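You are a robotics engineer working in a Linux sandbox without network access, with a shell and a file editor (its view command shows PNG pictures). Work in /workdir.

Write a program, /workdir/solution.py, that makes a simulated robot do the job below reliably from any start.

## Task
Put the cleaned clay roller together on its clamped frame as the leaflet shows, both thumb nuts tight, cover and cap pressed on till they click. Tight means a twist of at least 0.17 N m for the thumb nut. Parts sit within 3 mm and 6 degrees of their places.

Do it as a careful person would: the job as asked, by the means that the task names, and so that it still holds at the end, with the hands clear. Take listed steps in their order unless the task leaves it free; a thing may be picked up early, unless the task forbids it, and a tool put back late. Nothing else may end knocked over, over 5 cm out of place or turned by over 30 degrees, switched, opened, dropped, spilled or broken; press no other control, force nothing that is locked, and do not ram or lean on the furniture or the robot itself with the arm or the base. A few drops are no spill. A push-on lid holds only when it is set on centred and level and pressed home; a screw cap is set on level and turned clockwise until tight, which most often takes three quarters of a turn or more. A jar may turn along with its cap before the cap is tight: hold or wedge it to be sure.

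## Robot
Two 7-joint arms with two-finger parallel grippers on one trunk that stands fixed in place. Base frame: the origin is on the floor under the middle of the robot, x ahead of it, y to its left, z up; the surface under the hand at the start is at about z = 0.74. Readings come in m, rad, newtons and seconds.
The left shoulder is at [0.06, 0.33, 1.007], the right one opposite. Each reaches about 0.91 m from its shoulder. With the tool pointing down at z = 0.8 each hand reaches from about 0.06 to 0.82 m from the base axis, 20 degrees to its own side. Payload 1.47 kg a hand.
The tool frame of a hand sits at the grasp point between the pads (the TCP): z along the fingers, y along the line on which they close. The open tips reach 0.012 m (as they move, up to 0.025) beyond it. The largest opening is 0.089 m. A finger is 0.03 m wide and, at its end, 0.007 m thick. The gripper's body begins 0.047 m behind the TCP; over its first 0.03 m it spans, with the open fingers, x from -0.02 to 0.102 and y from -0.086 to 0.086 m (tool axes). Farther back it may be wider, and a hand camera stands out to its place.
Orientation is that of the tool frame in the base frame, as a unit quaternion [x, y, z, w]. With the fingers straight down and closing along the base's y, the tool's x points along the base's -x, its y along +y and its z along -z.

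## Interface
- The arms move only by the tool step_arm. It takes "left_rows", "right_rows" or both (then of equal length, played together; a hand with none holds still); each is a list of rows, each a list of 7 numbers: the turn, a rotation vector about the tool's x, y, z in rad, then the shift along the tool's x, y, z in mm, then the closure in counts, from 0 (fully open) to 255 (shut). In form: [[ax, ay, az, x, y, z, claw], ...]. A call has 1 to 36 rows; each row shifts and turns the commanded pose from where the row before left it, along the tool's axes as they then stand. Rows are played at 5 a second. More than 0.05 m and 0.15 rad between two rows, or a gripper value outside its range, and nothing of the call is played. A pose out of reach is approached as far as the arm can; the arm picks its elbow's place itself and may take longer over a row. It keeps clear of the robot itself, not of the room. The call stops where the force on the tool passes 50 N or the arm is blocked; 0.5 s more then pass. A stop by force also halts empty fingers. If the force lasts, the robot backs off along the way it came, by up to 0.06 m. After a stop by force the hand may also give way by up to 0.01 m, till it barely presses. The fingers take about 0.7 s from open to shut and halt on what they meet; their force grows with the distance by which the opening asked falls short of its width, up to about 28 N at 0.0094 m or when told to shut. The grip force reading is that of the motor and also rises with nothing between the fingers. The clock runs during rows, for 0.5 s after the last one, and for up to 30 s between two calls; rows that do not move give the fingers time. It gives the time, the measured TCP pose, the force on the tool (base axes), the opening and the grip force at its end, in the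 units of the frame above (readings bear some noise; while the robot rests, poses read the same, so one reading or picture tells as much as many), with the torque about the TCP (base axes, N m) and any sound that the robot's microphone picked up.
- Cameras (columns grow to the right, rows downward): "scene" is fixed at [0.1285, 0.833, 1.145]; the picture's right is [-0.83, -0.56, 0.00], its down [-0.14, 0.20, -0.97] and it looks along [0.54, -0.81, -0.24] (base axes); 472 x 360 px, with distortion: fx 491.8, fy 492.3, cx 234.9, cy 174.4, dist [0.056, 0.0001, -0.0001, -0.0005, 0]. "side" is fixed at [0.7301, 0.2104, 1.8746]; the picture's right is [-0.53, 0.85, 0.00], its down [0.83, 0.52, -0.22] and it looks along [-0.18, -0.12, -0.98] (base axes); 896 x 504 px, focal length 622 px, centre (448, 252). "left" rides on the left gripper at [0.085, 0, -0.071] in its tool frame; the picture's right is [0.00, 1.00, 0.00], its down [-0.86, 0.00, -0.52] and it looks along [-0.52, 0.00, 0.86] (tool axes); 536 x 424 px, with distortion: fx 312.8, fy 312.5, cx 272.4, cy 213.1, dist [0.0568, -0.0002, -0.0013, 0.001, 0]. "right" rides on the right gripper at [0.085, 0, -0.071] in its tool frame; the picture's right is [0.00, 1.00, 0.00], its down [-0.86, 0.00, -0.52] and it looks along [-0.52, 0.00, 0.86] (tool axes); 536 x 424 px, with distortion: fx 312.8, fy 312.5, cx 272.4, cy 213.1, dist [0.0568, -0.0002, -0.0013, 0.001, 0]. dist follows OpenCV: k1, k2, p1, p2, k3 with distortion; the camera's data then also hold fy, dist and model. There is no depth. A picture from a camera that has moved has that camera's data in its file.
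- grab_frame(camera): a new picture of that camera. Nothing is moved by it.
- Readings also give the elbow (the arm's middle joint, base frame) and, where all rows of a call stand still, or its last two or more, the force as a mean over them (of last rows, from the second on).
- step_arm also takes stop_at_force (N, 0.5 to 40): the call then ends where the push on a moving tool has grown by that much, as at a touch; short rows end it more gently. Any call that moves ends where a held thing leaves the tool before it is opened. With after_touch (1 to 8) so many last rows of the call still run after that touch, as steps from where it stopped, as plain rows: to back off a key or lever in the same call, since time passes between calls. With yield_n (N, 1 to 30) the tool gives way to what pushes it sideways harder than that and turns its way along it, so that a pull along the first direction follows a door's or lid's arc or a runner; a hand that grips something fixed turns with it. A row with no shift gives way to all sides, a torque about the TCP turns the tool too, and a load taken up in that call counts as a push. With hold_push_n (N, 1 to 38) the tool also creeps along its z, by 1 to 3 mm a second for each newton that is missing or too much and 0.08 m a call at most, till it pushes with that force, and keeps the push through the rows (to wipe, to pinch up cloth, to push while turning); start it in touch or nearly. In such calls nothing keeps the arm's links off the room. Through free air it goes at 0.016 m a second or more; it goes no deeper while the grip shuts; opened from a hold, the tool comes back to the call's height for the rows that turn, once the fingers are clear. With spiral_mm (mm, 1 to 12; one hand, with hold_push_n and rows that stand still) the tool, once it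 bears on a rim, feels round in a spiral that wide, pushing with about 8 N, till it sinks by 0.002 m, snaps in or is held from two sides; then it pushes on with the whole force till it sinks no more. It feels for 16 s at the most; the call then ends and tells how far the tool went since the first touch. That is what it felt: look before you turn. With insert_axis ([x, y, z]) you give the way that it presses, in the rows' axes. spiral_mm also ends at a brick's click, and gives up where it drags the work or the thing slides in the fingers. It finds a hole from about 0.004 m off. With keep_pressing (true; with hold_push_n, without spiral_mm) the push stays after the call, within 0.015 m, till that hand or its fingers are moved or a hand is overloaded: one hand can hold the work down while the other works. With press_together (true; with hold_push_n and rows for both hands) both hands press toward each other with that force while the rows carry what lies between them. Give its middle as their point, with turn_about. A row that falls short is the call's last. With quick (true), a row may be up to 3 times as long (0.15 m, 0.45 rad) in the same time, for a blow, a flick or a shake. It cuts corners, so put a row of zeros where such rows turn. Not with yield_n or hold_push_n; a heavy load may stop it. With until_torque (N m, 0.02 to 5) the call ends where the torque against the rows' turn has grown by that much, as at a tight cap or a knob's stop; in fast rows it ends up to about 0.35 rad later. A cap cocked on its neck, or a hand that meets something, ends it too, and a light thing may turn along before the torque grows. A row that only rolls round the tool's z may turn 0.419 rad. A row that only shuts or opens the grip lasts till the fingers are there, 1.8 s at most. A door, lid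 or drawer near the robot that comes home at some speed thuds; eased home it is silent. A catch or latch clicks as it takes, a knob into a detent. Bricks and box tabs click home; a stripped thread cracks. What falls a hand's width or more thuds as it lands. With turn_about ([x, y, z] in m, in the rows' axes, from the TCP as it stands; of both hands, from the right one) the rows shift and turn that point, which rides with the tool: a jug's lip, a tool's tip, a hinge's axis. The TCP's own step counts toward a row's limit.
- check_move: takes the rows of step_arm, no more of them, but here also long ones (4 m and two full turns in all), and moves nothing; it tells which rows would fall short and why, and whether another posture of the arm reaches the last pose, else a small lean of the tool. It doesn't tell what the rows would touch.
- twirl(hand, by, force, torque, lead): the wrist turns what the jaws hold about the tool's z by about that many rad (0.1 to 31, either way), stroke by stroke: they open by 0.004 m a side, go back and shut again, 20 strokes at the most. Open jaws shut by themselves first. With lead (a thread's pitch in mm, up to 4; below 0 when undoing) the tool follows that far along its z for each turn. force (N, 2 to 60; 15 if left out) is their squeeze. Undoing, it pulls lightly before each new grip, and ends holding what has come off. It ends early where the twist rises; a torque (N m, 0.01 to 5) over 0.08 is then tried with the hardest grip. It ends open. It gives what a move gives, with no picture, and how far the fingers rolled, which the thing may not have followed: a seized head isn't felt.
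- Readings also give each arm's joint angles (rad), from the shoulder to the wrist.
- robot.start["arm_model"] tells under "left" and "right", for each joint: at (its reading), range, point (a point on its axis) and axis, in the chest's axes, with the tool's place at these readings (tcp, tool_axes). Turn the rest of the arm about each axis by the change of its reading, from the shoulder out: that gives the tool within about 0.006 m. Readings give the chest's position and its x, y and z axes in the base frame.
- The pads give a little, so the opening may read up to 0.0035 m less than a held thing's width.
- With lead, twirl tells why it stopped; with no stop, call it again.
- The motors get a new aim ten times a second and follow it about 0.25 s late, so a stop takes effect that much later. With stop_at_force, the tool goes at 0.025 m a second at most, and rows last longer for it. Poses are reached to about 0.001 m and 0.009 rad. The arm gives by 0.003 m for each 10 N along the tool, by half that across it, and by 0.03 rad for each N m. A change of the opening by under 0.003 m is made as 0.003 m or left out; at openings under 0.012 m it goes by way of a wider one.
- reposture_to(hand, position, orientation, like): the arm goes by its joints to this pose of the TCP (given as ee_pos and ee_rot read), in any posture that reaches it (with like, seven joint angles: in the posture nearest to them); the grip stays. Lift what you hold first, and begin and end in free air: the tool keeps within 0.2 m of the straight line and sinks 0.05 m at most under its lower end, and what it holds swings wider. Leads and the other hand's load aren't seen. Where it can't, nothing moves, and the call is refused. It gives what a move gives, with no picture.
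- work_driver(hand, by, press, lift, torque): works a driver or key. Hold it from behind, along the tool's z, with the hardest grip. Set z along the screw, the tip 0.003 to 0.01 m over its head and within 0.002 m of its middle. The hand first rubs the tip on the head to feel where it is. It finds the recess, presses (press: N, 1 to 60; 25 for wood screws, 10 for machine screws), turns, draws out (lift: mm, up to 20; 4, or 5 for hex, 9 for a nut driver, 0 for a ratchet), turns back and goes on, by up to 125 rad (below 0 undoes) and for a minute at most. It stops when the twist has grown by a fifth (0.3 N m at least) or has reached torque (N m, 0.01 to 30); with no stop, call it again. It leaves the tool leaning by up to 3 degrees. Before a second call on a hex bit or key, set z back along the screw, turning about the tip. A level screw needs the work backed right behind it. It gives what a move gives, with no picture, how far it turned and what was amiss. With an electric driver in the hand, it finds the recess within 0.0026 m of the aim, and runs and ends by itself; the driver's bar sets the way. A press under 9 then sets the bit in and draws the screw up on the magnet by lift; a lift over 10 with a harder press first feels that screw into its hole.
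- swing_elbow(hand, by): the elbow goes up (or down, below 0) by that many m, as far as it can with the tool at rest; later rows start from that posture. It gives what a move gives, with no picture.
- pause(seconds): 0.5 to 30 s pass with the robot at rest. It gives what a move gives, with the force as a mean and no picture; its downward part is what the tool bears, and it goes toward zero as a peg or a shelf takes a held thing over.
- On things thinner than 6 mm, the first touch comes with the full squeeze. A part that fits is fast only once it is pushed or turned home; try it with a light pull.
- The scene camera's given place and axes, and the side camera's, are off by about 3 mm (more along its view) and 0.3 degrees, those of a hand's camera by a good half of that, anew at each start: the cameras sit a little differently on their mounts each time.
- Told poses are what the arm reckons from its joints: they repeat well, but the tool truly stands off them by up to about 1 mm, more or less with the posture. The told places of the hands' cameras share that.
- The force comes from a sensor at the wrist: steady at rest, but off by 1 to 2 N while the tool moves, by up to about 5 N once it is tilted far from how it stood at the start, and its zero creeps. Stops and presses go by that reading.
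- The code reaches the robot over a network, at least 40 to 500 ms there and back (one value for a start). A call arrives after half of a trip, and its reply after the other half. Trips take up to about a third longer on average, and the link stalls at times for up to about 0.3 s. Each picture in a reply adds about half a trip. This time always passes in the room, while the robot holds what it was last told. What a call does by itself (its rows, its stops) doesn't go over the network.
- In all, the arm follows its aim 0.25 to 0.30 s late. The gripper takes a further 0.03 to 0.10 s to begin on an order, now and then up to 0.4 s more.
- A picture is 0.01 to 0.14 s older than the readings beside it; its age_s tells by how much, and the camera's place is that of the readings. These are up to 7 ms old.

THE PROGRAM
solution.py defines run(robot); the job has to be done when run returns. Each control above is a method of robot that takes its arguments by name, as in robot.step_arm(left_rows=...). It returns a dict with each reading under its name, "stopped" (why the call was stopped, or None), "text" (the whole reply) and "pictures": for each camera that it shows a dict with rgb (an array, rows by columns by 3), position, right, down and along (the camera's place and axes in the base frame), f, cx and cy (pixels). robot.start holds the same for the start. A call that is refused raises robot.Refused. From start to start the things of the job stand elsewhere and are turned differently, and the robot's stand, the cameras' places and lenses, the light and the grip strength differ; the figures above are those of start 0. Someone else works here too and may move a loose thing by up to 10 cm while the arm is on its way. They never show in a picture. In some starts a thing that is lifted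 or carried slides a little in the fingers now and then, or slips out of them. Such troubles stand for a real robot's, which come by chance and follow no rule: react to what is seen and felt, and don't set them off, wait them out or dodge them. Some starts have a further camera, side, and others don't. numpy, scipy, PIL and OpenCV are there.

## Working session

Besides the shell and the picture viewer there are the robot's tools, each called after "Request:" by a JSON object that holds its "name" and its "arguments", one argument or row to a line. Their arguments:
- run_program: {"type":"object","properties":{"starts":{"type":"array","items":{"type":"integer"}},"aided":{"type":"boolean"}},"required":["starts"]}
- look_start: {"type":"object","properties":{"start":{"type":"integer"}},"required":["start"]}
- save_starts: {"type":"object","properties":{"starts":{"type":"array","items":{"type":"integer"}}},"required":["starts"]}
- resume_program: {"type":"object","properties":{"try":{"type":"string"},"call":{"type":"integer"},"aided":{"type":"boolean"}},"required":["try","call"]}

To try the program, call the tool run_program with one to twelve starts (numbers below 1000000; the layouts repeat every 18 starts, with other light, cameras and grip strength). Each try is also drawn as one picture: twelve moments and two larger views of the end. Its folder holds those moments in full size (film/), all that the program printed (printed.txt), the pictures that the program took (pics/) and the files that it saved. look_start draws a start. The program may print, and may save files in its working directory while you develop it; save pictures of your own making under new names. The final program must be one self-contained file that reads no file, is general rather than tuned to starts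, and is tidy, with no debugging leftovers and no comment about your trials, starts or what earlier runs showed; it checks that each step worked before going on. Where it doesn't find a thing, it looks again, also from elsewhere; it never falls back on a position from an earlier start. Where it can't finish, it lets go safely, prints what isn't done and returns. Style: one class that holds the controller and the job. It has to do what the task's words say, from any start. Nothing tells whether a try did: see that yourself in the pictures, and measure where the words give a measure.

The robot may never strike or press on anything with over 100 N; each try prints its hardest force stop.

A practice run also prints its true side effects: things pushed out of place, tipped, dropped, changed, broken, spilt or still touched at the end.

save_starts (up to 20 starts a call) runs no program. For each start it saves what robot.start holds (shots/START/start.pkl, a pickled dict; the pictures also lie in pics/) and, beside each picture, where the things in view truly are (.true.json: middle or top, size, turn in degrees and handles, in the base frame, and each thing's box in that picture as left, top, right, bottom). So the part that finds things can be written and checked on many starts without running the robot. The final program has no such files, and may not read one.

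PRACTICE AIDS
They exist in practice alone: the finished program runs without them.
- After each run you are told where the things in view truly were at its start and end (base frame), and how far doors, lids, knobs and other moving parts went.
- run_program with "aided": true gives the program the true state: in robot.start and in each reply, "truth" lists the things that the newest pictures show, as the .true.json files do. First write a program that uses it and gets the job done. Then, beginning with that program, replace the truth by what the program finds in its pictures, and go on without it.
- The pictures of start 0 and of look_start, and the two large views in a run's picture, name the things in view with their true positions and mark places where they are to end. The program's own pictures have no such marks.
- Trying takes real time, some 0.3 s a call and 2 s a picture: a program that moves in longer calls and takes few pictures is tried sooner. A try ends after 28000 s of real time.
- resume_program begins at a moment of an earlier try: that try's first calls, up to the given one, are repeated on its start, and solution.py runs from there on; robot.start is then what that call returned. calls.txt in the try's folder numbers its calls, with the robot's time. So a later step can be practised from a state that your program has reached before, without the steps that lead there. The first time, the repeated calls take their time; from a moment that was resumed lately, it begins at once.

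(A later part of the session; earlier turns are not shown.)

```bash
cd /workdir && for f in dev_base.py dev_aided.py dev_survey.py plantest.py surveys.py t_stock.py dev.py lg.sh; do echo "## $f"; cat $f; done; ls runs
```

```text
## dev_base.py
import pickle,time,traceback
np.set_printoptions(precision=2,suppress=True,linewidth=200)
LOG=open('log.txt','w')
def log(*a): print(*a,file=LOG); LOG.flush()
class Spy:
    def __init__(s,robot): s._r=robot; s.out=[]; s.n=0; s.tag=''; s.st=dict(robot.start); s.truth=robot.start.get('truth')
    def __getattr__(s,name):
        f=getattr(s._r,name)
        if name in('start','Refused'): return f
        def g(**k):
            s.n+=1
            try: o=f(**k)
            except s._r.Refused as e: log(f'#{s.n}',name,'REFUSED',e); raise
            if o.get('truth'): s.truth=o['truth']
            if name=='grab_frame':
                c=k['camera']; p=dict(o['pictures'][c]); p.update(hand=c,tag=s.tag,st={a:v for a,v in s.st.items() if a not in('pictures','text','truth','arm_model')},truth=o.get('truth')); s.out.append(p); log(f'#{s.n} snap',len(s.out)-1,c,s.tag)
            elif name=='check_move':
                if 'short' in o['text']: log(f'#{s.n} check',o['text'])
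            else:
                s.st.update(o); hs=[k['hand']] if 'hand' in k else [h for h in HANDS if h+'_rows' in k]
                args={a:(len(b) if a.endswith('rows') else np.round(b,2).tolist() if isinstance(b,(list,float)) else b) for a,b in k.items() if a not in('hand','position','orientation','like')}
                extra=[l for l in o['text'].split('\n') if not l.startswith(('left_','right_','chest','clock','left joints','right joints'))]
                for h in hs: log(f'#{s.n}',name if name!='step_arm' else '',' '.join(f'{a}={b}' for a,b in args.items()),f"t={o['clock']}",np.array(o[h+'_ee_pos'])*1000,'F',o[h+'_ft_force'],'T',o[h+'_wrist_torque'],'w',round(o[h+'_opening']*1000,1),*(['q',np.degrees(o[h+'_joint angles']).round().astype(int).tolist()] if args.get(h+'_rows',99)>12 and len(args)==1 or name!='step_arm' else []),*(['|',*extra] if extra else []))
            return o
        return g
    def save(s): pickle.dump(s.out,open('shots.pkl','wb'))
NAMES={'roller bush':BUSH,'long roller':LONG_ROLLER,'short roller':SHORT_ROLLER,'spacer tube':TUBE,'roller side plate':PLATE,'thumb nut':NUT,'roller gear':GEAR,'gear cover':COVER,'roller hand crank':CRANK,'shaft cap':CAP,'roller parts board':BOARD}
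def true_pose(t):
    m=NAMES[t['name']]; T=shift(*np.array(t['centre'])*1000)@turn(Z,t['yaw'])
    if m is BOARD or not t['tilt']: T[2,3]=t['foot_top_z'][0]*1000; return T@shift(-m.centre[0],0,0)
    return T@shift(*-m.centre)
def in_frame(job,pose):
    T=inverse(job.frame.pose)@pose; return f'{T[:3,3]} yaw {heading(T):.1f} lean {lean(T):.1f}'
def tell_truth(job,model):
    for t in job.robot.truth or []:
        if NAMES.get(t['name']) is model: log('   TRUE',t['name'],in_frame(job,true_pose(t)),'tilt',t['tilt'])
## dev_aided.py
class Aided(RollerAssembly):
    def survey(self):
        shots=[]; seen=[]
        for hand in HANDS:
            self.travel(hand,self.rests[hand]); self.start_afresh(hand)
        for hand,spots in (('left',[(430,400),(640,400),(640,130),(430,130)]),('right',[(430,-140),(640,-140),(640,-410),(430,-410)])):
            own=self.overview(hand,spots); self.mounts[hand]=calibrate(own)
            for s in own: s.pose=s.tool@self.mounts[hand]; s.hand=hand
            shots+=own
        for p in self.robot.out+[self.robot.start]:
            for t in p['truth']:
                if t['name'] in NAMES and not any(o['name']==t['name'] and o['centre']==t['centre'] for o in seen): seen.append(t)
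        self.things=[Record(model=NAMES[t['name']],pose=true_pose(t),state='loose') for t in seen]
        best=(0,None)
        for x in (495,545,595,645):
            for y in range(-155,150,50):
                if len([s for s in shots if in_view(s,np.array([[x,y,770.]]))[0]])==0: continue
                s=min(shots,key=lambda s:np.hypot(s.pose[0,3]-x,s.pose[1,3]-y))
                if not (lambda c:c[1]>1.15*c[0])(sample(s.rgb,project(s,np.array([[x,y-25,770.]])))[0]): continue
                T,sup=fit(FRAME,shift(x,y,740)@turn(Z,-90),[s for s in shots if abs(s.pose[1,3]-y)<200],[8,8,.5,.1,.1,1],reaches=(10,6,3,2))
                if sup>best[0]: best=(sup,T)
        self.frame=Record(model=FRAME,pose=best[1],state='fixed'); self.things.append(self.frame); log('frame',best[0],best[1][:3,3],heading(best[1]))
        self.frames={}
        for hand in HANDS:
            T,sup=fit(FRAME,best[1],[s for s in shots if s.hand==hand],[2,2,1,.1,.1,1]); self.frames[hand]=T; log(hand,sup,T[:3,3],heading(T))
        g=np.stack(np.meshgrid(np.arange(-230,231,8.),np.arange(0,310,8.)),-1).reshape(-1,2)
        self.clutter=apply(best[1]@shift(0,185,0)@turn(X,62),np.c_[g,np.zeros(len(g))])
    def others(self,part): return [(t.model,t.pose) for t in self.things if t is not part and t.state!='held' and distance(t.pose,part.pose)<200]
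    def refine(self,part,shots):
        m=part.model; free=6 if m is PLATE else 0.2
        T,sup=fit(m,part.pose,shots,[3,3,0.6 if m is not PLATE else 3,free,free,4 if m.symmetry else 0],others=self.others(part))
        log('   refine',m.name,round(sup,2),T[:3,3],T[:3,3]-part.pose[:3,3],round(heading(T),1),round(lean(T),1)); part.pose=T
    def do(self,st):
        m=st.model; self.robot.tag=m.name; log('=====',m.name)
        seat=self.frame.pose@st.seat
        part=min([t for t in self.things if t.model is m and t.state=='loose'],key=lambda t:distance(t.pose,seat))
        t0=time.time(); plan=self.choose_grasp(part,seat,st.entry); hand=plan.hand
        log('plan',hand,round(plan.cost,2),'pitch',plan.hold.pitch,plan.hold.tool[:3,3],'yaw',round(heading(part.pose@plan.grasp)),round(heading(plan.target@plan.grasp)),round(time.time()-t0,1),'s')
        self.pick(part,plan)
        def inhand():
            s=self.snap(hand); T,sup=fit(m,s.tool@inverse(part.grasp),[s],[2,.5,.3,.3,1,3 if m.symmetry else 0],axes=s.tool[:3,:3])
            d=inverse(s.tool)@T; n=inverse(part.grasp); log('   inhand',round(sup,2),d[:3,3]-n[:3,3],np.degrees(spin_between(n,d))); return s
        inhand()
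        target=self.frames[hand]@inverse(self.frame.pose)@plan.target
        goal=target@part.grasp
        self.travel(hand,shift(z=st.entry+20)@goal,then=[goal]); s=inhand()
        T,sup=fit(FRAME,self.frames[hand],[s],[1.5,1.5,.3,.1,.1,.3],others=self.others(self.frame)+[(m,s.tool@inverse(part.grasp))]); log('   frame',round(sup,2),T[:3,3]-self.frames[hand][:3,3],round(heading(T),2))
        self.settle(hand,shift(z=st.entry+4)@goal); f0=self.force(hand)
        def where(): log('   at',in_frame(self,self.tool(hand)@inverse(part.grasp)),'dF',self.force(hand)-f0)
        down=[float(v) for v in -self.tool(hand)[2,:3]]; still=[[0]*6+[255]]
        self.lower(hand,shift(z=-4)@goal); where()
        if m is NUT:
            self.call('step_arm',**{hand+'_rows':still*8},hold_push_n=6,insert_axis=down); where()
            for _ in range(3):
                r=self.call('twirl',hand=hand,by=31,force=20,torque=0.24,lead=1.25); where()
                if self.tool(hand)[2,3]-goal[2,3]<1.5: break
            part.pose=seat; self.loads[hand]=None; self.set_opening(hand,34)
        else:
            if self.tool(hand)[2,3]-goal[2,3]>2.5 and not st.click:
                self.call('step_arm',**{hand+'_rows':still*3},hold_push_n=12,spiral_mm=3,insert_axis=down); where()
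                self.lower(hand,shift(z=goal[2,3]-4-self.tool(hand)[2,3])@self.tool(hand)); where()
            if st.push:
                self.call('step_arm',**{hand+'_rows':still*12},hold_push_n=st.push,insert_axis=down); where()
            self.glide(hand,shift(z=0.25*(self.force(hand)-f0)[2])@self.tool(hand)); where()
            self.release(hand)
        part.state='fitted'
        self.glide(hand,shift(z=35)@self.tool(hand),stride=10); s=self.snap(hand); tell_truth(self,m)
        T,sup=fit(m,part.pose,[s],[1,1,1,.3,.3,3 if m.symmetry else 0],others=self.others(part)); log('   seen',round(sup,2),in_frame(self,T))
def run(robot):
    job=Aided(Spy(robot))
    try:
        job.survey()
        for st in LEAFLET: job.do(st)
    except Exception: log(traceback.format_exc()); print(traceback.format_exc()[-300:])
    job.robot.save()
## dev_survey.py
def run(robot):
    job=RollerAssembly(Spy(robot))
    try:
        for hand in HANDS:
            job.travel(hand,job.rests[hand]); job.start_afresh(hand)
        for hand,spots in (('left',[(430,400),(640,400),(640,130),(430,130)]),('right',[(430,-140),(640,-140),(640,-410),(430,-410)])):
            job.overview(hand,spots)
        job.withdraw('right')
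    except Exception: log(traceback.format_exc()); print(traceback.format_exc()[-300:])
    job.robot.save()
## plantest.py
import os,time,sys; os.chdir('/tmp')
exec(open('/workdir/solution.py').read())
sys.path.insert(0,'/workdir'); os.chdir('/workdir')
from truth_all import truth; import json
F=json.load(open('frames.json'))
for i in map(int,sys.argv[1:]):
    job=RollerAssembly(Record(start=pickle.load(open(f'shots/{i}/start.pkl','rb'))))
    job.things=[Record(model=NAMES[t['name']],pose=true_pose(t),state='loose') for t in truth(i) if t['name'] in NAMES]
    fr=np.array(F[str(i)]); fr=shift(fr[0,3],fr[1,3],740)@turn(Z,-90); job.things.append(Record(model=FRAME,pose=fr,state='fixed')); out=[]; t0=time.time()
    for st in LEAFLET:
        seat=fr@st.seat; c=[t for t in job.things if t.model is st.model and t.state=='loose']
        if not c: out.append('-'); job.things.append(Record(model=st.model,pose=seat,state='fitted')); continue
        part=min(c,key=lambda t:distance(t.pose,seat)); plan=job.choose_grasp(part,seat,st.entry)
        out.append(st.model.name.split()[-1][:4]+(f':{plan.hand[0]}{plan.cost:.1f}'+(f'p{plan.hold.pitch}' if plan.hold.pitch else '') if plan else ':NONE'))
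        part.pose=seat; part.state='fitted'
    print(i,' '.join(out),round(time.time()-t0))
## surveys.py
import dev; globals().update({k:v for k,v in vars(dev).items() if k[:2]!="__"})
from truth_all import truth
import json
SURV={0:'008_start0',1:'010_start19',2:'010_start20',3:'010_start21',4:'010_start22',5:'010_start23',6:'011_start42',7:'008_start7',8:'010_start26',9:'009_start9',10:'010_start28',11:'010_start29',12:'011_start30',13:'011_start31',14:'011_start32',15:'011_start33',16:'011_start34',17:'011_start35'}
NAMES={'roller bush':BUSH,'long roller':LONG_ROLLER,'short roller':SHORT_ROLLER,'spacer tube':TUBE,'roller side plate':PLATE,'thumb nut':NUT,'roller gear':GEAR,'gear cover':COVER,'roller hand crank':CRANK,'shaft cap':CAP,'roller parts board':BOARD}
def true_pose(t):
    m=NAMES[t['name']]; T=shift(*np.array(t['centre'])*1000)@turn(Z,t['yaw'])
    if t['tilt']==180: return T@turn(X,180)@shift(*-m.centre)
    if m is BOARD or not t['tilt']: T[2,3]=t['foot_top_z'][0]*1000; return T@shift(-m.centre[0],0,0)
    return T@shift(*-m.centre)
def survey(L):
    run=SURV[L]; f=f'{_here}/runs/{run}/mounts.pkl' if False else f'/workdir/runs/{run}/mounts.pkl'
    if not os.path.exists(f):
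        S=loadshots(run)[:8]; pickle.dump({h:calibrate([s for s in S if s.hand==h]) for h in HANDS},open(f,'wb'))
    S=loadshots(run)[:8]; seen=[]
    for t in [t for s in S for t in s.truth]+truth(L):
        if not any(o['name']==t['name'] and np.allclose(o['centre'],t['centre'],atol=.003) for o in seen): seen.append(t)
    return S,seen
if __name__=='__main__':
    import sys
    S,T=survey(int(sys.argv[1]))
    tile([s.raw for s in S],4)
## t_stock.py
from surveys import *
import sys,time
def stock(L,cache=True):
    S,T=survey(L)
    job=RollerAssembly(Record(start=pickle.load(open(f'/workdir/shots/{L}/start.pkl','rb'))))
    for h in HANDS: job.tune_camera(h,[s for s in S if s.hand==h])
    job.take_stock(S)
    pickle.dump(dict(things=[(t.model.name,t.pose,t.state) for t in job.things],clutter=job.clutter,bare=job.bare,greys=job.greys,mounts=job.mounts),open(f'/workdir/runs/{SURV[L]}/stock.pkl','wb'))
    return job,S,T
def cached(L,shots=False):
    job=RollerAssembly(Record(start=pickle.load(open(f'/workdir/shots/{L}/start.pkl','rb'))))
    d=pickle.load(open(f'/workdir/runs/{SURV[L]}/stock.pkl','rb')); job.things.append(Record(model=SHEET))
    for t,(n,p,st) in zip(job.things,d.pop('things')): t.pose,t.state=p,st
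    vars(job).update(d); job.frames=dict.fromkeys(HANDS,job.frame.pose)
    if not shots: return job
    S,T=survey(L); return job,[job.develop(s.hand,s) for s in S],T
if __name__=='__main__':
  for L in map(int,sys.argv[1:]):
    t0=time.time(); job,S,T=stock(L); dt=time.time()-t0
    items=[(NAMES[t['name']],true_pose(t)) for t in T if t['name'] in NAMES]; out=[]
    for t in job.things:
        m=t.model
        if t.state=='lost': out.append(m.name+':LOST'); continue
        if m is SHEET: out.append(f'leaf {(t.pose[:2,3]-job.frame.pose[:2,3]).round()} {heading(t.pose):.0f}')
        if m in (SHEET,FRAME): continue
        d,P=min([(np.linalg.norm(apply(t.pose,m.centre)-apply(P,m.centre)),P) for mm,P in items if mm is m],key=lambda x:x[0])
        a=abs(wrapped(heading(P)-heading(t.pose),m.symmetry)) if m.symmetry else 0
        sc=examine(m,t.pose,S,job.others(t),0)[0]
        out.append(f'{m.name.split()[0 if "roller" in m.name else -1][:5]}{sc*100:.0f}'+(f'(d{d:.0f})' if d>3 else '')+(f'(a{a:.0f})' if a>4 else '')+(f'(t{lean(t.pose):.0f})' if lean(t.pose)>3 else ''))
    print(L,*out,len(job.clutter)//3,round(dt),flush=True)
## dev.py
import glob,pickle,os
_here=os.path.dirname(os.path.abspath(__file__))
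exec(''.join(open(f).read() for f in sorted(glob.glob(_here+'/src/*.py'))))
from PIL import Image, ImageDraw
from geo import tile
def told_cam(p):
    T=shift(*np.array(p['position'])*1000); T[:3,:3]=Rotation.from_matrix(np.array([p['right'],p['down'],p['along']]).T).as_matrix(); return T
def told_tool(st,h):
    T=shift(*np.array(st[h+'_ee_pos'])*1000); T[:3,:3]=Rotation.from_quat(st[h+'_ee_rot']).as_matrix(); return T
def loadshots(run,mounts=None):
    out=[]; P=pickle.load(open(f'{_here}/runs/{run}/shots.pkl','rb')); bias={}
    if mounts is None and os.path.exists(f'{_here}/runs/{run}/mounts.pkl'): mounts=pickle.load(open(f'{_here}/runs/{run}/mounts.pkl','rb'))
    for h in ('left','right'):
        d=[told_cam(p)[:3,3]-(told_tool(p['st'],h)@CAMERA_MOUNT)[:3,3] for p in P if p['hand']==h]
        if d: bias[h]=np.median(d,0)
    for p in P:
        h=p['hand']; tool=shift(*-bias[h])@told_cam(p)@inverse(CAMERA_MOUNT)
        s=make_shot(p,tool,p['st'][h+'_opening']*1000); s.pose=tool@(mounts[h] if mounts else CAMERA_MOUNT); s.hand=h; s.tag=p['tag']; s.raw=p['rgb']; s.st=p['st']; s.truth=p.get('truth'); out.append(s)
    return out
def overlay(shot,items,size=440,pad=1.15,gamma=0.75,label='',full=False,dots=True):
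    pts=[]
    for model,pose in items:
        p,d,o=in_sight(facing_edges,model,pose,shot,[(m,q) for m,q in items if q is not pose]); pts.append((project(shot,apply(pose,p)),o))
    allp=np.concatenate([p for p,_ in pts]) if pts else np.zeros((0,2))
    if full or len(allp)==0: c=np.array([268,212]); half=268
    else: c=(allp.min(0)+allp.max(0))/2; half=max((allp.max(0)-allp.min(0)).max()/2*pad+4,20)
    k=size/(2*half); A=np.array([[k,0,size/2-k*c[0]],[0,k,size/2-k*c[1]]])
    raw=shot.raw if hasattr(shot,'raw') else shot.rgb
    im=cv2.warpAffine((255*(raw/255.)**gamma).astype(np.uint8),A,(size,size),flags=cv2.INTER_CUBIC)
    if dots:
      for p,o in pts:
        for q,oo in zip(p@A[:,:2].T+A[:,2],o): cv2.circle(im,(int(q[0]*16),int(q[1]*16)),12,(0,255,0) if oo else (0,160,255),-1,cv2.LINE_AA,4)
    cv2.putText(im,label,(3,12),0,0.42,(255,255,0),1,cv2.LINE_AA)
    return im
## lg.sh
#!/bin/bash
# compact log view: lg.sh run [from-pattern] [lines]
sed -n "/${2:-.}/,\$p" runs/$1/log.txt | grep -v -E " snap |^#[0-9]+  (left|right)_rows=[0-9]+ t=[^|]*$" | sed -E 's/insert_axis=\[[^]]*\] //; s/stopped in row [0-9]+ \((left|right) hand\): //; s/the force on the tool changed by as much as was asked/TOUCH/; s/; the commanded pose[^|]*//; s/(left|right)_rows=/r/; s/stop_at_force/saf/; s/ T \[[^]]*\]//; s/  +/ /g' | cut -c1-260 | head -${3:-60}
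002_start0
003_start0
005_start0
006_start0
007_start0
007_start24
007_start6
008_start0
008_start7
009_start9
010_start19
010_start20
010_start21
010_start22
010_start23
010_start26
010_start28
010_start29
011_start30
011_start31
011_start32
011_start33
011_start34
011_start35
011_start42
```

View /workdir/start0/pics/000_side.png

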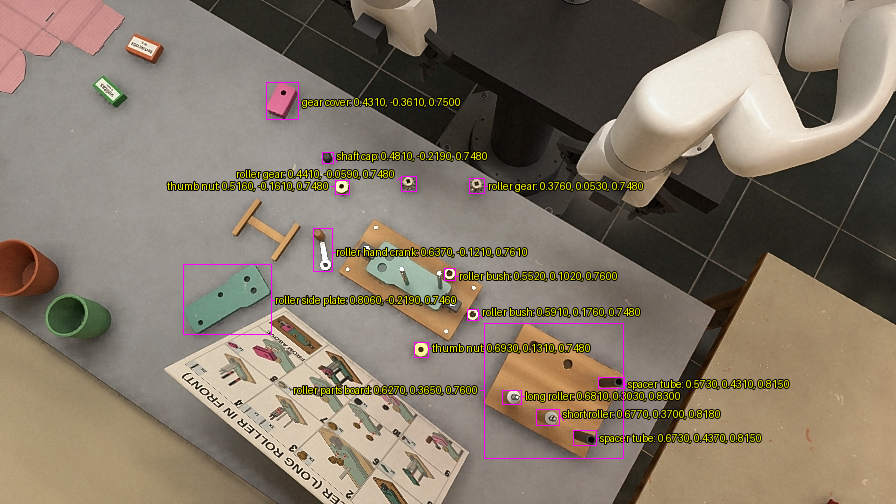

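```bash
cd /workdir && cat truth_all.py && sed -n 1,40p geo.py && ls runs/009_start9 && ./lg.sh 009_start9 "===== thumb nut" 40
```

```text
import json,glob
def truth(i):
    out=[]
    for f in sorted(glob.glob(f'shots/{i}/pics/*.true.json')):
        for t in json.load(open(f))['things']:
            if not any(o['name']==t['name'] and o['centre']==t['centre'] for o in out): out.append(t)
    return out
if __name__=='__main__':
    from collections import defaultdict
    D=defaultdict(list)
    for i in range(18):
        for t in truth(i): D[t['name']].append((i,t))
    for n,l in D.items():
        print(n,l[0][1]['size'])
        print('   ',' '.join(f"{i}:({t['centre'][0]:.2f},{t['centre'][1]:.2f},{t['foot_top_z'][0]:.3f}|{t['yaw']:.0f}{'|T'+str(t['tilt']) if t['tilt'] else ''})" for i,t in l))
import numpy as np, cv2
from PIL import Image, ImageDraw
class Cam:
    def __init__(s,p):
        s.rgb=p['rgb']; s.t=np.array(p['position'],float)
        R=np.array([p['right'],p['down'],p['along']],float).T
        u,_,v=np.linalg.svd(R); s.R=u@v
        s.K=np.array([[p['f'],0,p['cx']],[0,p.get('fy',p['f']),p['cy']],[0,0,1.]]); s.d=np.array(p.get('dist',np.zeros(5)),float)
    def proj(s,P):
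        P=np.asarray(P,float); q=(P.reshape(-1,3)-s.t)@s.R
        x=q[:,0]/q[:,2]; y=q[:,1]/q[:,2]; r=x*x+y*y; k1,k2,p1,p2,k3=s.d
        g=1+k1*r+k2*r*r+k3*r**3
        u=x*g+2*p1*x*y+p2*(r+2*x*x); v=y*g+p1*(r+2*y*y)+2*p2*x*y
        return np.stack([u*s.K[0,0]+s.K[0,2],v*s.K[1,1]+s.K[1,2]],-1).reshape(P.shape[:-1]+(2,))
    def ray(s,uv):
        n=cv2.undistortPoints(np.asarray(uv,float).reshape(-1,1,2),s.K,s.d).reshape(-1,2)
        d=np.c_[n,np.ones(len(n))]@s.R.T
        return d/np.linalg.norm(d,axis=1,keepdims=True)
    def onz(s,uv,z):
        d=s.ray(uv); return s.t+d*((z-s.t[2])/d[:,2])[:,None]
def ortho(cam,o,ex,ey,xr,yr,res):
    xs=np.arange(xr[0],xr[1],res); ys=np.arange(yr[1],yr[0],-res)
    P=np.array(o)+xs[None,:,None]*np.array(ex)+ys[:,None,None]*np.array(ey)
    uv=cam.proj(P).astype(np.float32)
    return cv2.remap(cam.rgb,uv[...,0],uv[...,1],cv2.INTER_CUBIC)
def grid(img,xr,yr,res,step=0.01,gain=1.0,label=''):
    im=Image.fromarray(np.clip(img*gain,0,255).astype(np.uint8)); d=ImageDraw.Draw(im,'RGBA')
    for k in range(int(np.ceil(xr[0]/step)),int(xr[1]/step)+1):
        x=(k*step-xr[0])/res; d.line([(x,0),(x,im.height)],fill=(0,255,255,60)); d.text((x+1,1),f'{k*step*1000:.0f}',fill=(255,255,0))
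    for k in range(int(np.ceil(yr[0]/step)),int(yr[1]/step)+1):
        y=(yr[1]-k*step)/res; d.line([(0,y),(im.width,y)],fill=(0,255,255,60)); d.text((1,y+1),f'{k*step*1000:.0f}',fill=(255,255,0))
    d.text((30,14),label,fill=(255,255,255))
    return im
def tile(ims,cols,out='/tmp/v.png'):
    ims=[Image.fromarray(i) if isinstance(i,np.ndarray) else i for i in ims]
    w=max(i.width for i in ims);h=max(i.height for i in ims); cols=min(cols,len(ims))
    M=Image.new('RGB',(w*cols,h*((len(ims)+cols-1)//cols)))
    for k,im in enumerate(ims): M.paste(im,((k%cols)*w,(k//cols)*h))
    M.save(out)
def tri(cams,uvs):
calls.txt
film
film.png
log.txt
mounts.pkl
pics
printed.txt
shots.pkl
solution.py
stock.pkl
===== thumb nut
plan right 1.07 pitch 0 [-5. 0. 18.9] yaw -176 90 1.3 s
 refine thumb nut 0.68 [399.93 57.25 739.8 ] [-1.07 0.25 -0.2 ] 109.0 0.0
 refine thumb nut 0.68 [400.24 57.18 739.49] [ 0.31 -0.07 -0.3 ] 109.0 0.1
#262 r10 saf=7.0 t=495.5 [395.2 57.1 768.3] F [-0.5, 0.0, 0.6] w 33.5
 inhand 0.74 [ 0.74 0.03 -0.06] [ 0.65 -0.12 0. ]
 inhand 0.81 [ 0.74 -0.04 -0.04] [ 0.54 -0.07 0. ]
 frame 0.68 [-1.55 0.18 -0.09] -89.97
#274 r11 saf=7.0 t=515.4 [508. 53. 928.6] F [-2.8, 0.0, -1.2] w 24.8 | TOUCH
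 at [ -3.89 12.14 159.07] yaw 105.0 lean 0.4 dF [-2.7 0.2 -1. ]
#275 r8 hold_push_n=6 t=517.7 [507.7 52.9 927.4] F [-4.9, -3.1, 5.3] w 24.8
 at [ -3.75 11.89 157.88] yaw 105.1 lean 0.3 dF [-4.8 -2.9 5.5]
#276 twirl by=31 force=20 torque=0.24 lead=1.25 t=580.7 [507.8 47.8 923.6] F [-0.6, -0.3, 0.8] w 37.6 q [43, 25, -3, 91, 1, 65, 149] | fingers rolled: 19.199 strokes: 7
 at [ -8.25 13.68 154.05] yaw -95.3 lean 0.7 dF [-0.5 -0.1 1. ]
#277 twirl by=31 force=20 torque=0.24 lead=1.25 t=641.1 [508.1 47.7 919.5] F [-1.0, 0.1, 0.6] w 37.6 q [46, 25, -7, 92, 4, 64, 158] | fingers rolled: 15.882 strokes: 6
 at [ -8.01 14.58 149.97] yaw -105.4 lean 0.8 dF [-0.9 0.3 0.8]
 TRUE thumb nut [247.13 -75.19 0.85] yaw -28.1 lean 0.1 tilt 0
 TRUE thumb nut [ -3.86 12.26 151.61] yaw -104.1 lean 0.1 tilt 0
 seen 0.63 [ -2.82 12.46 151.5 ] yaw 0.0 lean 0.1
===== thumb nut
plan left 0.5 pitch 0 [-0. 0. 18.9] yaw 62 90 0.7 s
#284 reposture_to t=655.3 [ 429.8 -619.9 1059.8] F [-0.5, -0.2, 0.2] w 33.5 q [-30, -2, -8, 104, 0, 78, 0]
 refine thumb nut 0.8 [ 422.36 -202.81 740.1 ] [1.36 0.19 0.1 ] -118.0 0.0
 refine thumb nut 0.77 [ 422.35 -202.89 739.94] [-0.01 -0.07 -0.16] -118.0 0.0
#291 r10 saf=7.0 t=669.7 [ 422.5 -202.5 770.3] F [-0.2, -0.5, -0.2] w 33.5
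 inhand 0.84 [ 0.19 0.01 -0.11] [-0.02 0.71 0. ]
 inhand 0.82 [ 0.14 -0.01 -0.08] [0.01 0.63 0. ]
 frame 0.73 [ 0.21 0.07 -0.02] -90.01
#304 r10 saf=7.0 t=691.7 [482.2 102.3 928. ] F [-0.7, -0.1, 0.7] w 24.1 | TOUCH
#305 r7 saf=7.0 t=693.1 [482.2 102.3 928. ] F [-0.5, -0.1, 0.4] w 24.1 | TOUCH
#306 r7 saf=7.0 t=694.4 [482.3 102.2 927.9] F [-0.6, -0.2, 0.0] w 24.1 | TOUCH
#307 r7 saf=7.0 t=695.8 [482.3 102.2 927.9] F [-0.7, 0.1, 0.5] w 24.1 | TOUCH
 at [-58.21 -13.43 159.11] yaw -0.3 lean 0.2 dF [-0.4 0.6 1.5]
#308 r8 hold_push_n=6 t=698.1 [482.3 102.2 927.9] F [-3.0, 1.4, 5.7] w 24.1
 at [-58.21 -13.43 159.11] yaw -0.3 lean 0.2 dF [-2.7 1.9 6.7]
#309 twirl by=31 force=20 torque=0.24 lead=1.25 t=763.3 [481.6 102.8 924.1] F [-0.5, 0.0, -0.6] w 37.2 q [0, 4, 29, 120, -3, 56, -174] | fingers rolled: 21.118 strokes: 7
 at [-58.72 -13.73 155.31] yaw 64.9 lean 0.8 dF [-0.2 0.5 0.4]
#310 twirl by=31 force=20 torque=0.24 lead=1.25 t=823.7 [482.1 102.7 921.5] F [-0.1, -0.5, -0.1] w 37.2 q [6, 4, 22, 120, -2, 55, -156] | fingers rolled: 15.359 strokes: 6
 at [-58.3 -13.37 152.71] yaw 84.5 lean 0.8 dF [0.2 0. 0.9]
#311 twirl by=31 force=20 torque=0.24 lead=1.25 t=847.2 [482.4 102.2 920.7] F [-0.7, 0.0, -0.4] w 36.8 q [12, 4, 17, 120, -1, 55, -30] | fingers rolled: 1.868 strokes: 3 stopped: the twist at the wrist rose to the torque asked for
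```

```bash
cd /workdir && grep -E "=====|   at |spiral|snap\b.*heard|heard|seen|TRUE" runs/009_start9/log.txt | sed -E 's/insert_axis=\[[^]]*\] //; s/ T \[[^]]*\]//; s/  +/ /g' | cut -c1-330 | grep -v "TRUE" | head -90
```

```text
===== bush
 at [51.32 12.46 22.28] yaw -30.3 lean 0.3 dF [0. 0.5 0.5]
 at [51.31 12.59 22.29] yaw -30.3 lean 0.3 dF [-4. 3.7 9.3]
 at [51.21 12.59 22.29] yaw -30.3 lean 0.3 dF [-2.5 2.2 5.7]
 seen 0.75 [50.83 13.17 22.83] yaw -30.3 lean 0.3
===== bush
 at [ 50.47 -12.74 22.43] yaw 59.8 lean 0.3 dF [-0.6 0.1 0.8]
 at [ 50.57 -12.64 22.33] yaw 59.8 lean 0.3 dF [-3.5 3.2 9.1]
 at [ 50.57 -12.74 22.43] yaw 59.8 lean 0.3 dF [-1.8 1.6 5.2]
 seen 0.76 [ 50.84 -12.81 22.46] yaw 59.8 lean 0.3
===== long roller
 at [ 51.65 -11.73 23.76] yaw 0.1 lean 0.3 dF [ 0.2 -0.1 0.8]
 at [ 51.75 -11.63 23.76] yaw 0.1 lean 0.3 dF [-0.1 0.3 0.3]
 seen 0.76 [ 51.4 -11.79 23.33] yaw -0.9 lean 0.1
===== short roller
 at [51.29 12.57 23.26] yaw -90.3 lean 0.1 dF [ 0.2 -0.1 0.5]
 at [51.39 12.57 23.26] yaw -90.3 lean 0.1 dF [-0.1 -0.1 0. ]
 seen 0.71 [51.07 12.91 23.33] yaw -90.5 lean 0.2
===== spacer tube
 at [-4. 12.73 30.37] yaw -75.4 lean 0.2 dF [-0.3 0.2 0.8]
 at [-3.9 12.73 30.37] yaw -75.4 lean 0.2 dF [0. 0.4 0.4]
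 seen 0.89 [-5.04 13.01 30.56] yaw -75.4 lean 0.2
===== spacer tube
 at [-58.56 -12.86 30.44] yaw -104.9 lean 0.2 dF [-0.4 -0.2 0.4]
 at [-58.56 -12.76 30.44] yaw -104.9 lean 0.2 dF [-0.2 0. 0.3]
 seen 0.9 [-58.51 -13.28 30.68] yaw -104.9 lean 0.3
===== side plate
 at [ -0.38 0.45 162.29] yaw -0.1 lean 0.1 dF [-0.7 -0.3 0.1]
#243 right_rows=3 hold_push_n=12 spiral_mm=3 t=464.5 [494.9 46.4 902.5] F [-0.7, -0.1, -1.6] w 54.0 | the right tool went since the first touch: [-0.0009, -0.0008, -0.0237] stopped in row 3 (right hand): it sank and bears again, or is held from two sides; the commanded pose is now the measured one
 at [ -0. -0.55 137.88] yaw 0.4 lean 0.7 dF [-0.6 -0.1 0.6]
 at [ -0.41 -0.44 137.98] yaw 0.6 lean 0.7 dF [-0.7 -0.3 0.1]
 at [ -0.51 -0.44 137.98] yaw 0.6 lean 0.7 dF [-0.6 -0.1 -0.1]
 seen 0.71 [ -0.07 -0.2 138.68] yaw 0.5 lean 0.9
===== thumb nut
 at [ -3.89 12.14 159.07] yaw 105.0 lean 0.4 dF [-2.7 0.2 -1. ]
 at [ -3.75 11.89 157.88] yaw 105.1 lean 0.3 dF [-4.8 -2.9 5.5]
 at [ -8.25 13.68 154.05] yaw -95.3 lean 0.7 dF [-0.5 -0.1 1. ]
 at [ -8.01 14.58 149.97] yaw -105.4 lean 0.8 dF [-0.9 0.3 0.8]
 seen 0.63 [ -2.82 12.46 151.5 ] yaw 0.0 lean 0.1
===== thumb nut
 at [-58.21 -13.43 159.11] yaw -0.3 lean 0.2 dF [-0.4 0.6 1.5]
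 at [-58.21 -13.43 159.11] yaw -0.3 lean 0.2 dF [-2.7 1.9 6.7]
 at [-58.72 -13.73 155.31] yaw 64.9 lean 0.8 dF [-0.2 0.5 0.4]
 at [-58.3 -13.37 152.71] yaw 84.5 lean 0.8 dF [0.2 0. 0.9]
 at [-57.57 -12.91 151.91] yaw -149.2 lean 1.1 dF [-0.4 0.5 0.6]
 seen 0.77 [-58.25 -12.83 151.59] yaw 0.0 lean 0.0
===== gear
 at [ 51.17 -12.04 151.78] yaw -90.0 lean 0.3 dF [0.6 0.1 0. ]
 at [ 51.17 -11.94 151.78] yaw -90.0 lean 0.3 dF [ 0.4 0.2 -0.1]
 seen 0.55 [ 51.02 -11.73 151.79] yaw -91.4 lean 0.2
===== gear
 at [ 50.94 12.71 163.65] yaw 15.0 lean 0.4 dF [0.1 0. 0.8]
#366 left_rows=3 hold_push_n=12 spiral_mm=3 t=950.0 [512.2 -6.3 923.1] F [0.3, -0.6, 0.5] w 17.9 | the left tool went since the first touch: [-0.0017, 0.0009, -0.0128] stopped in row 3 (left hand): it sank and bears again, or is held from two sides; the commanded pose is now the measured one
 at [ 50.33 11.05 150.59] yaw 14.4 lean 0.2 dF [ 0.9 -0.1 0.7]
 at [ 50.54 11.61 150.48] yaw 14.4 lean 0.1 dF [-1.1 1.6 6.3]
 at [ 50.74 11.81 150.68] yaw 14.4 lean 0.1 dF [-1. 1.5 5.1]
 seen 0.61 [ 50.5 12. 151. ] yaw 10.5 lean 0.1
===== cover
 at [ 50.96 0.75 151.29] yaw 0.2 lean 0.3 dF [-0.1 0.2 1.1]
#395 left_rows=12 hold_push_n=30 t=1000.8 [498.4 -6.5 915.6] F [-9.3, 10.2, 29.8] w 36.8 | heard: snap
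 at [ 50.57 3.07 143.99] yaw 0.5 lean 0.9 dF [-8.6 10.2 30.3]
 at [ 50.53 2.97 143.99] yaw 0.5 lean 0.9 dF [-3.7 5.7 18.7]
 seen 0.73 [ 50.71 0.38 150.62] yaw 0.4 lean 1.2
===== crank
 at [ 51.03 -11.87 172.57] yaw 0.1 lean 0.3 dF [-0.2 0.3 0.9]
 at [ 51.03 -11.87 172.57] yaw 0.1 lean 0.3 dF [-0.2 0.4 0.8]
 seen 0.63 [ 52.26 -11.34 170.87] yaw -0.8 lean 0.2
===== cap
 at [ 51.68 -11.41 181.66] yaw -90.0 lean 0.2 dF [-0.3 0.4 6.5]
#445 left_rows=12 hold_push_n=30 t=1093.3 [485.5 -7.4 945.9] F [-8.2, 8.1, 29.4] w 17.5 | heard: snap
 at [ 51.54 -10.07 176.66] yaw -89.9 lean 0.7 dF [-7.9 8.1 29.3]
 at [ 51.42 -10.17 176.76] yaw -89.9 lean 0.7 dF [-3.4 4.5 19. ]
 seen 0.29 [ 50.97 -10.73 176.59] yaw -89.9 lean 0.7
```

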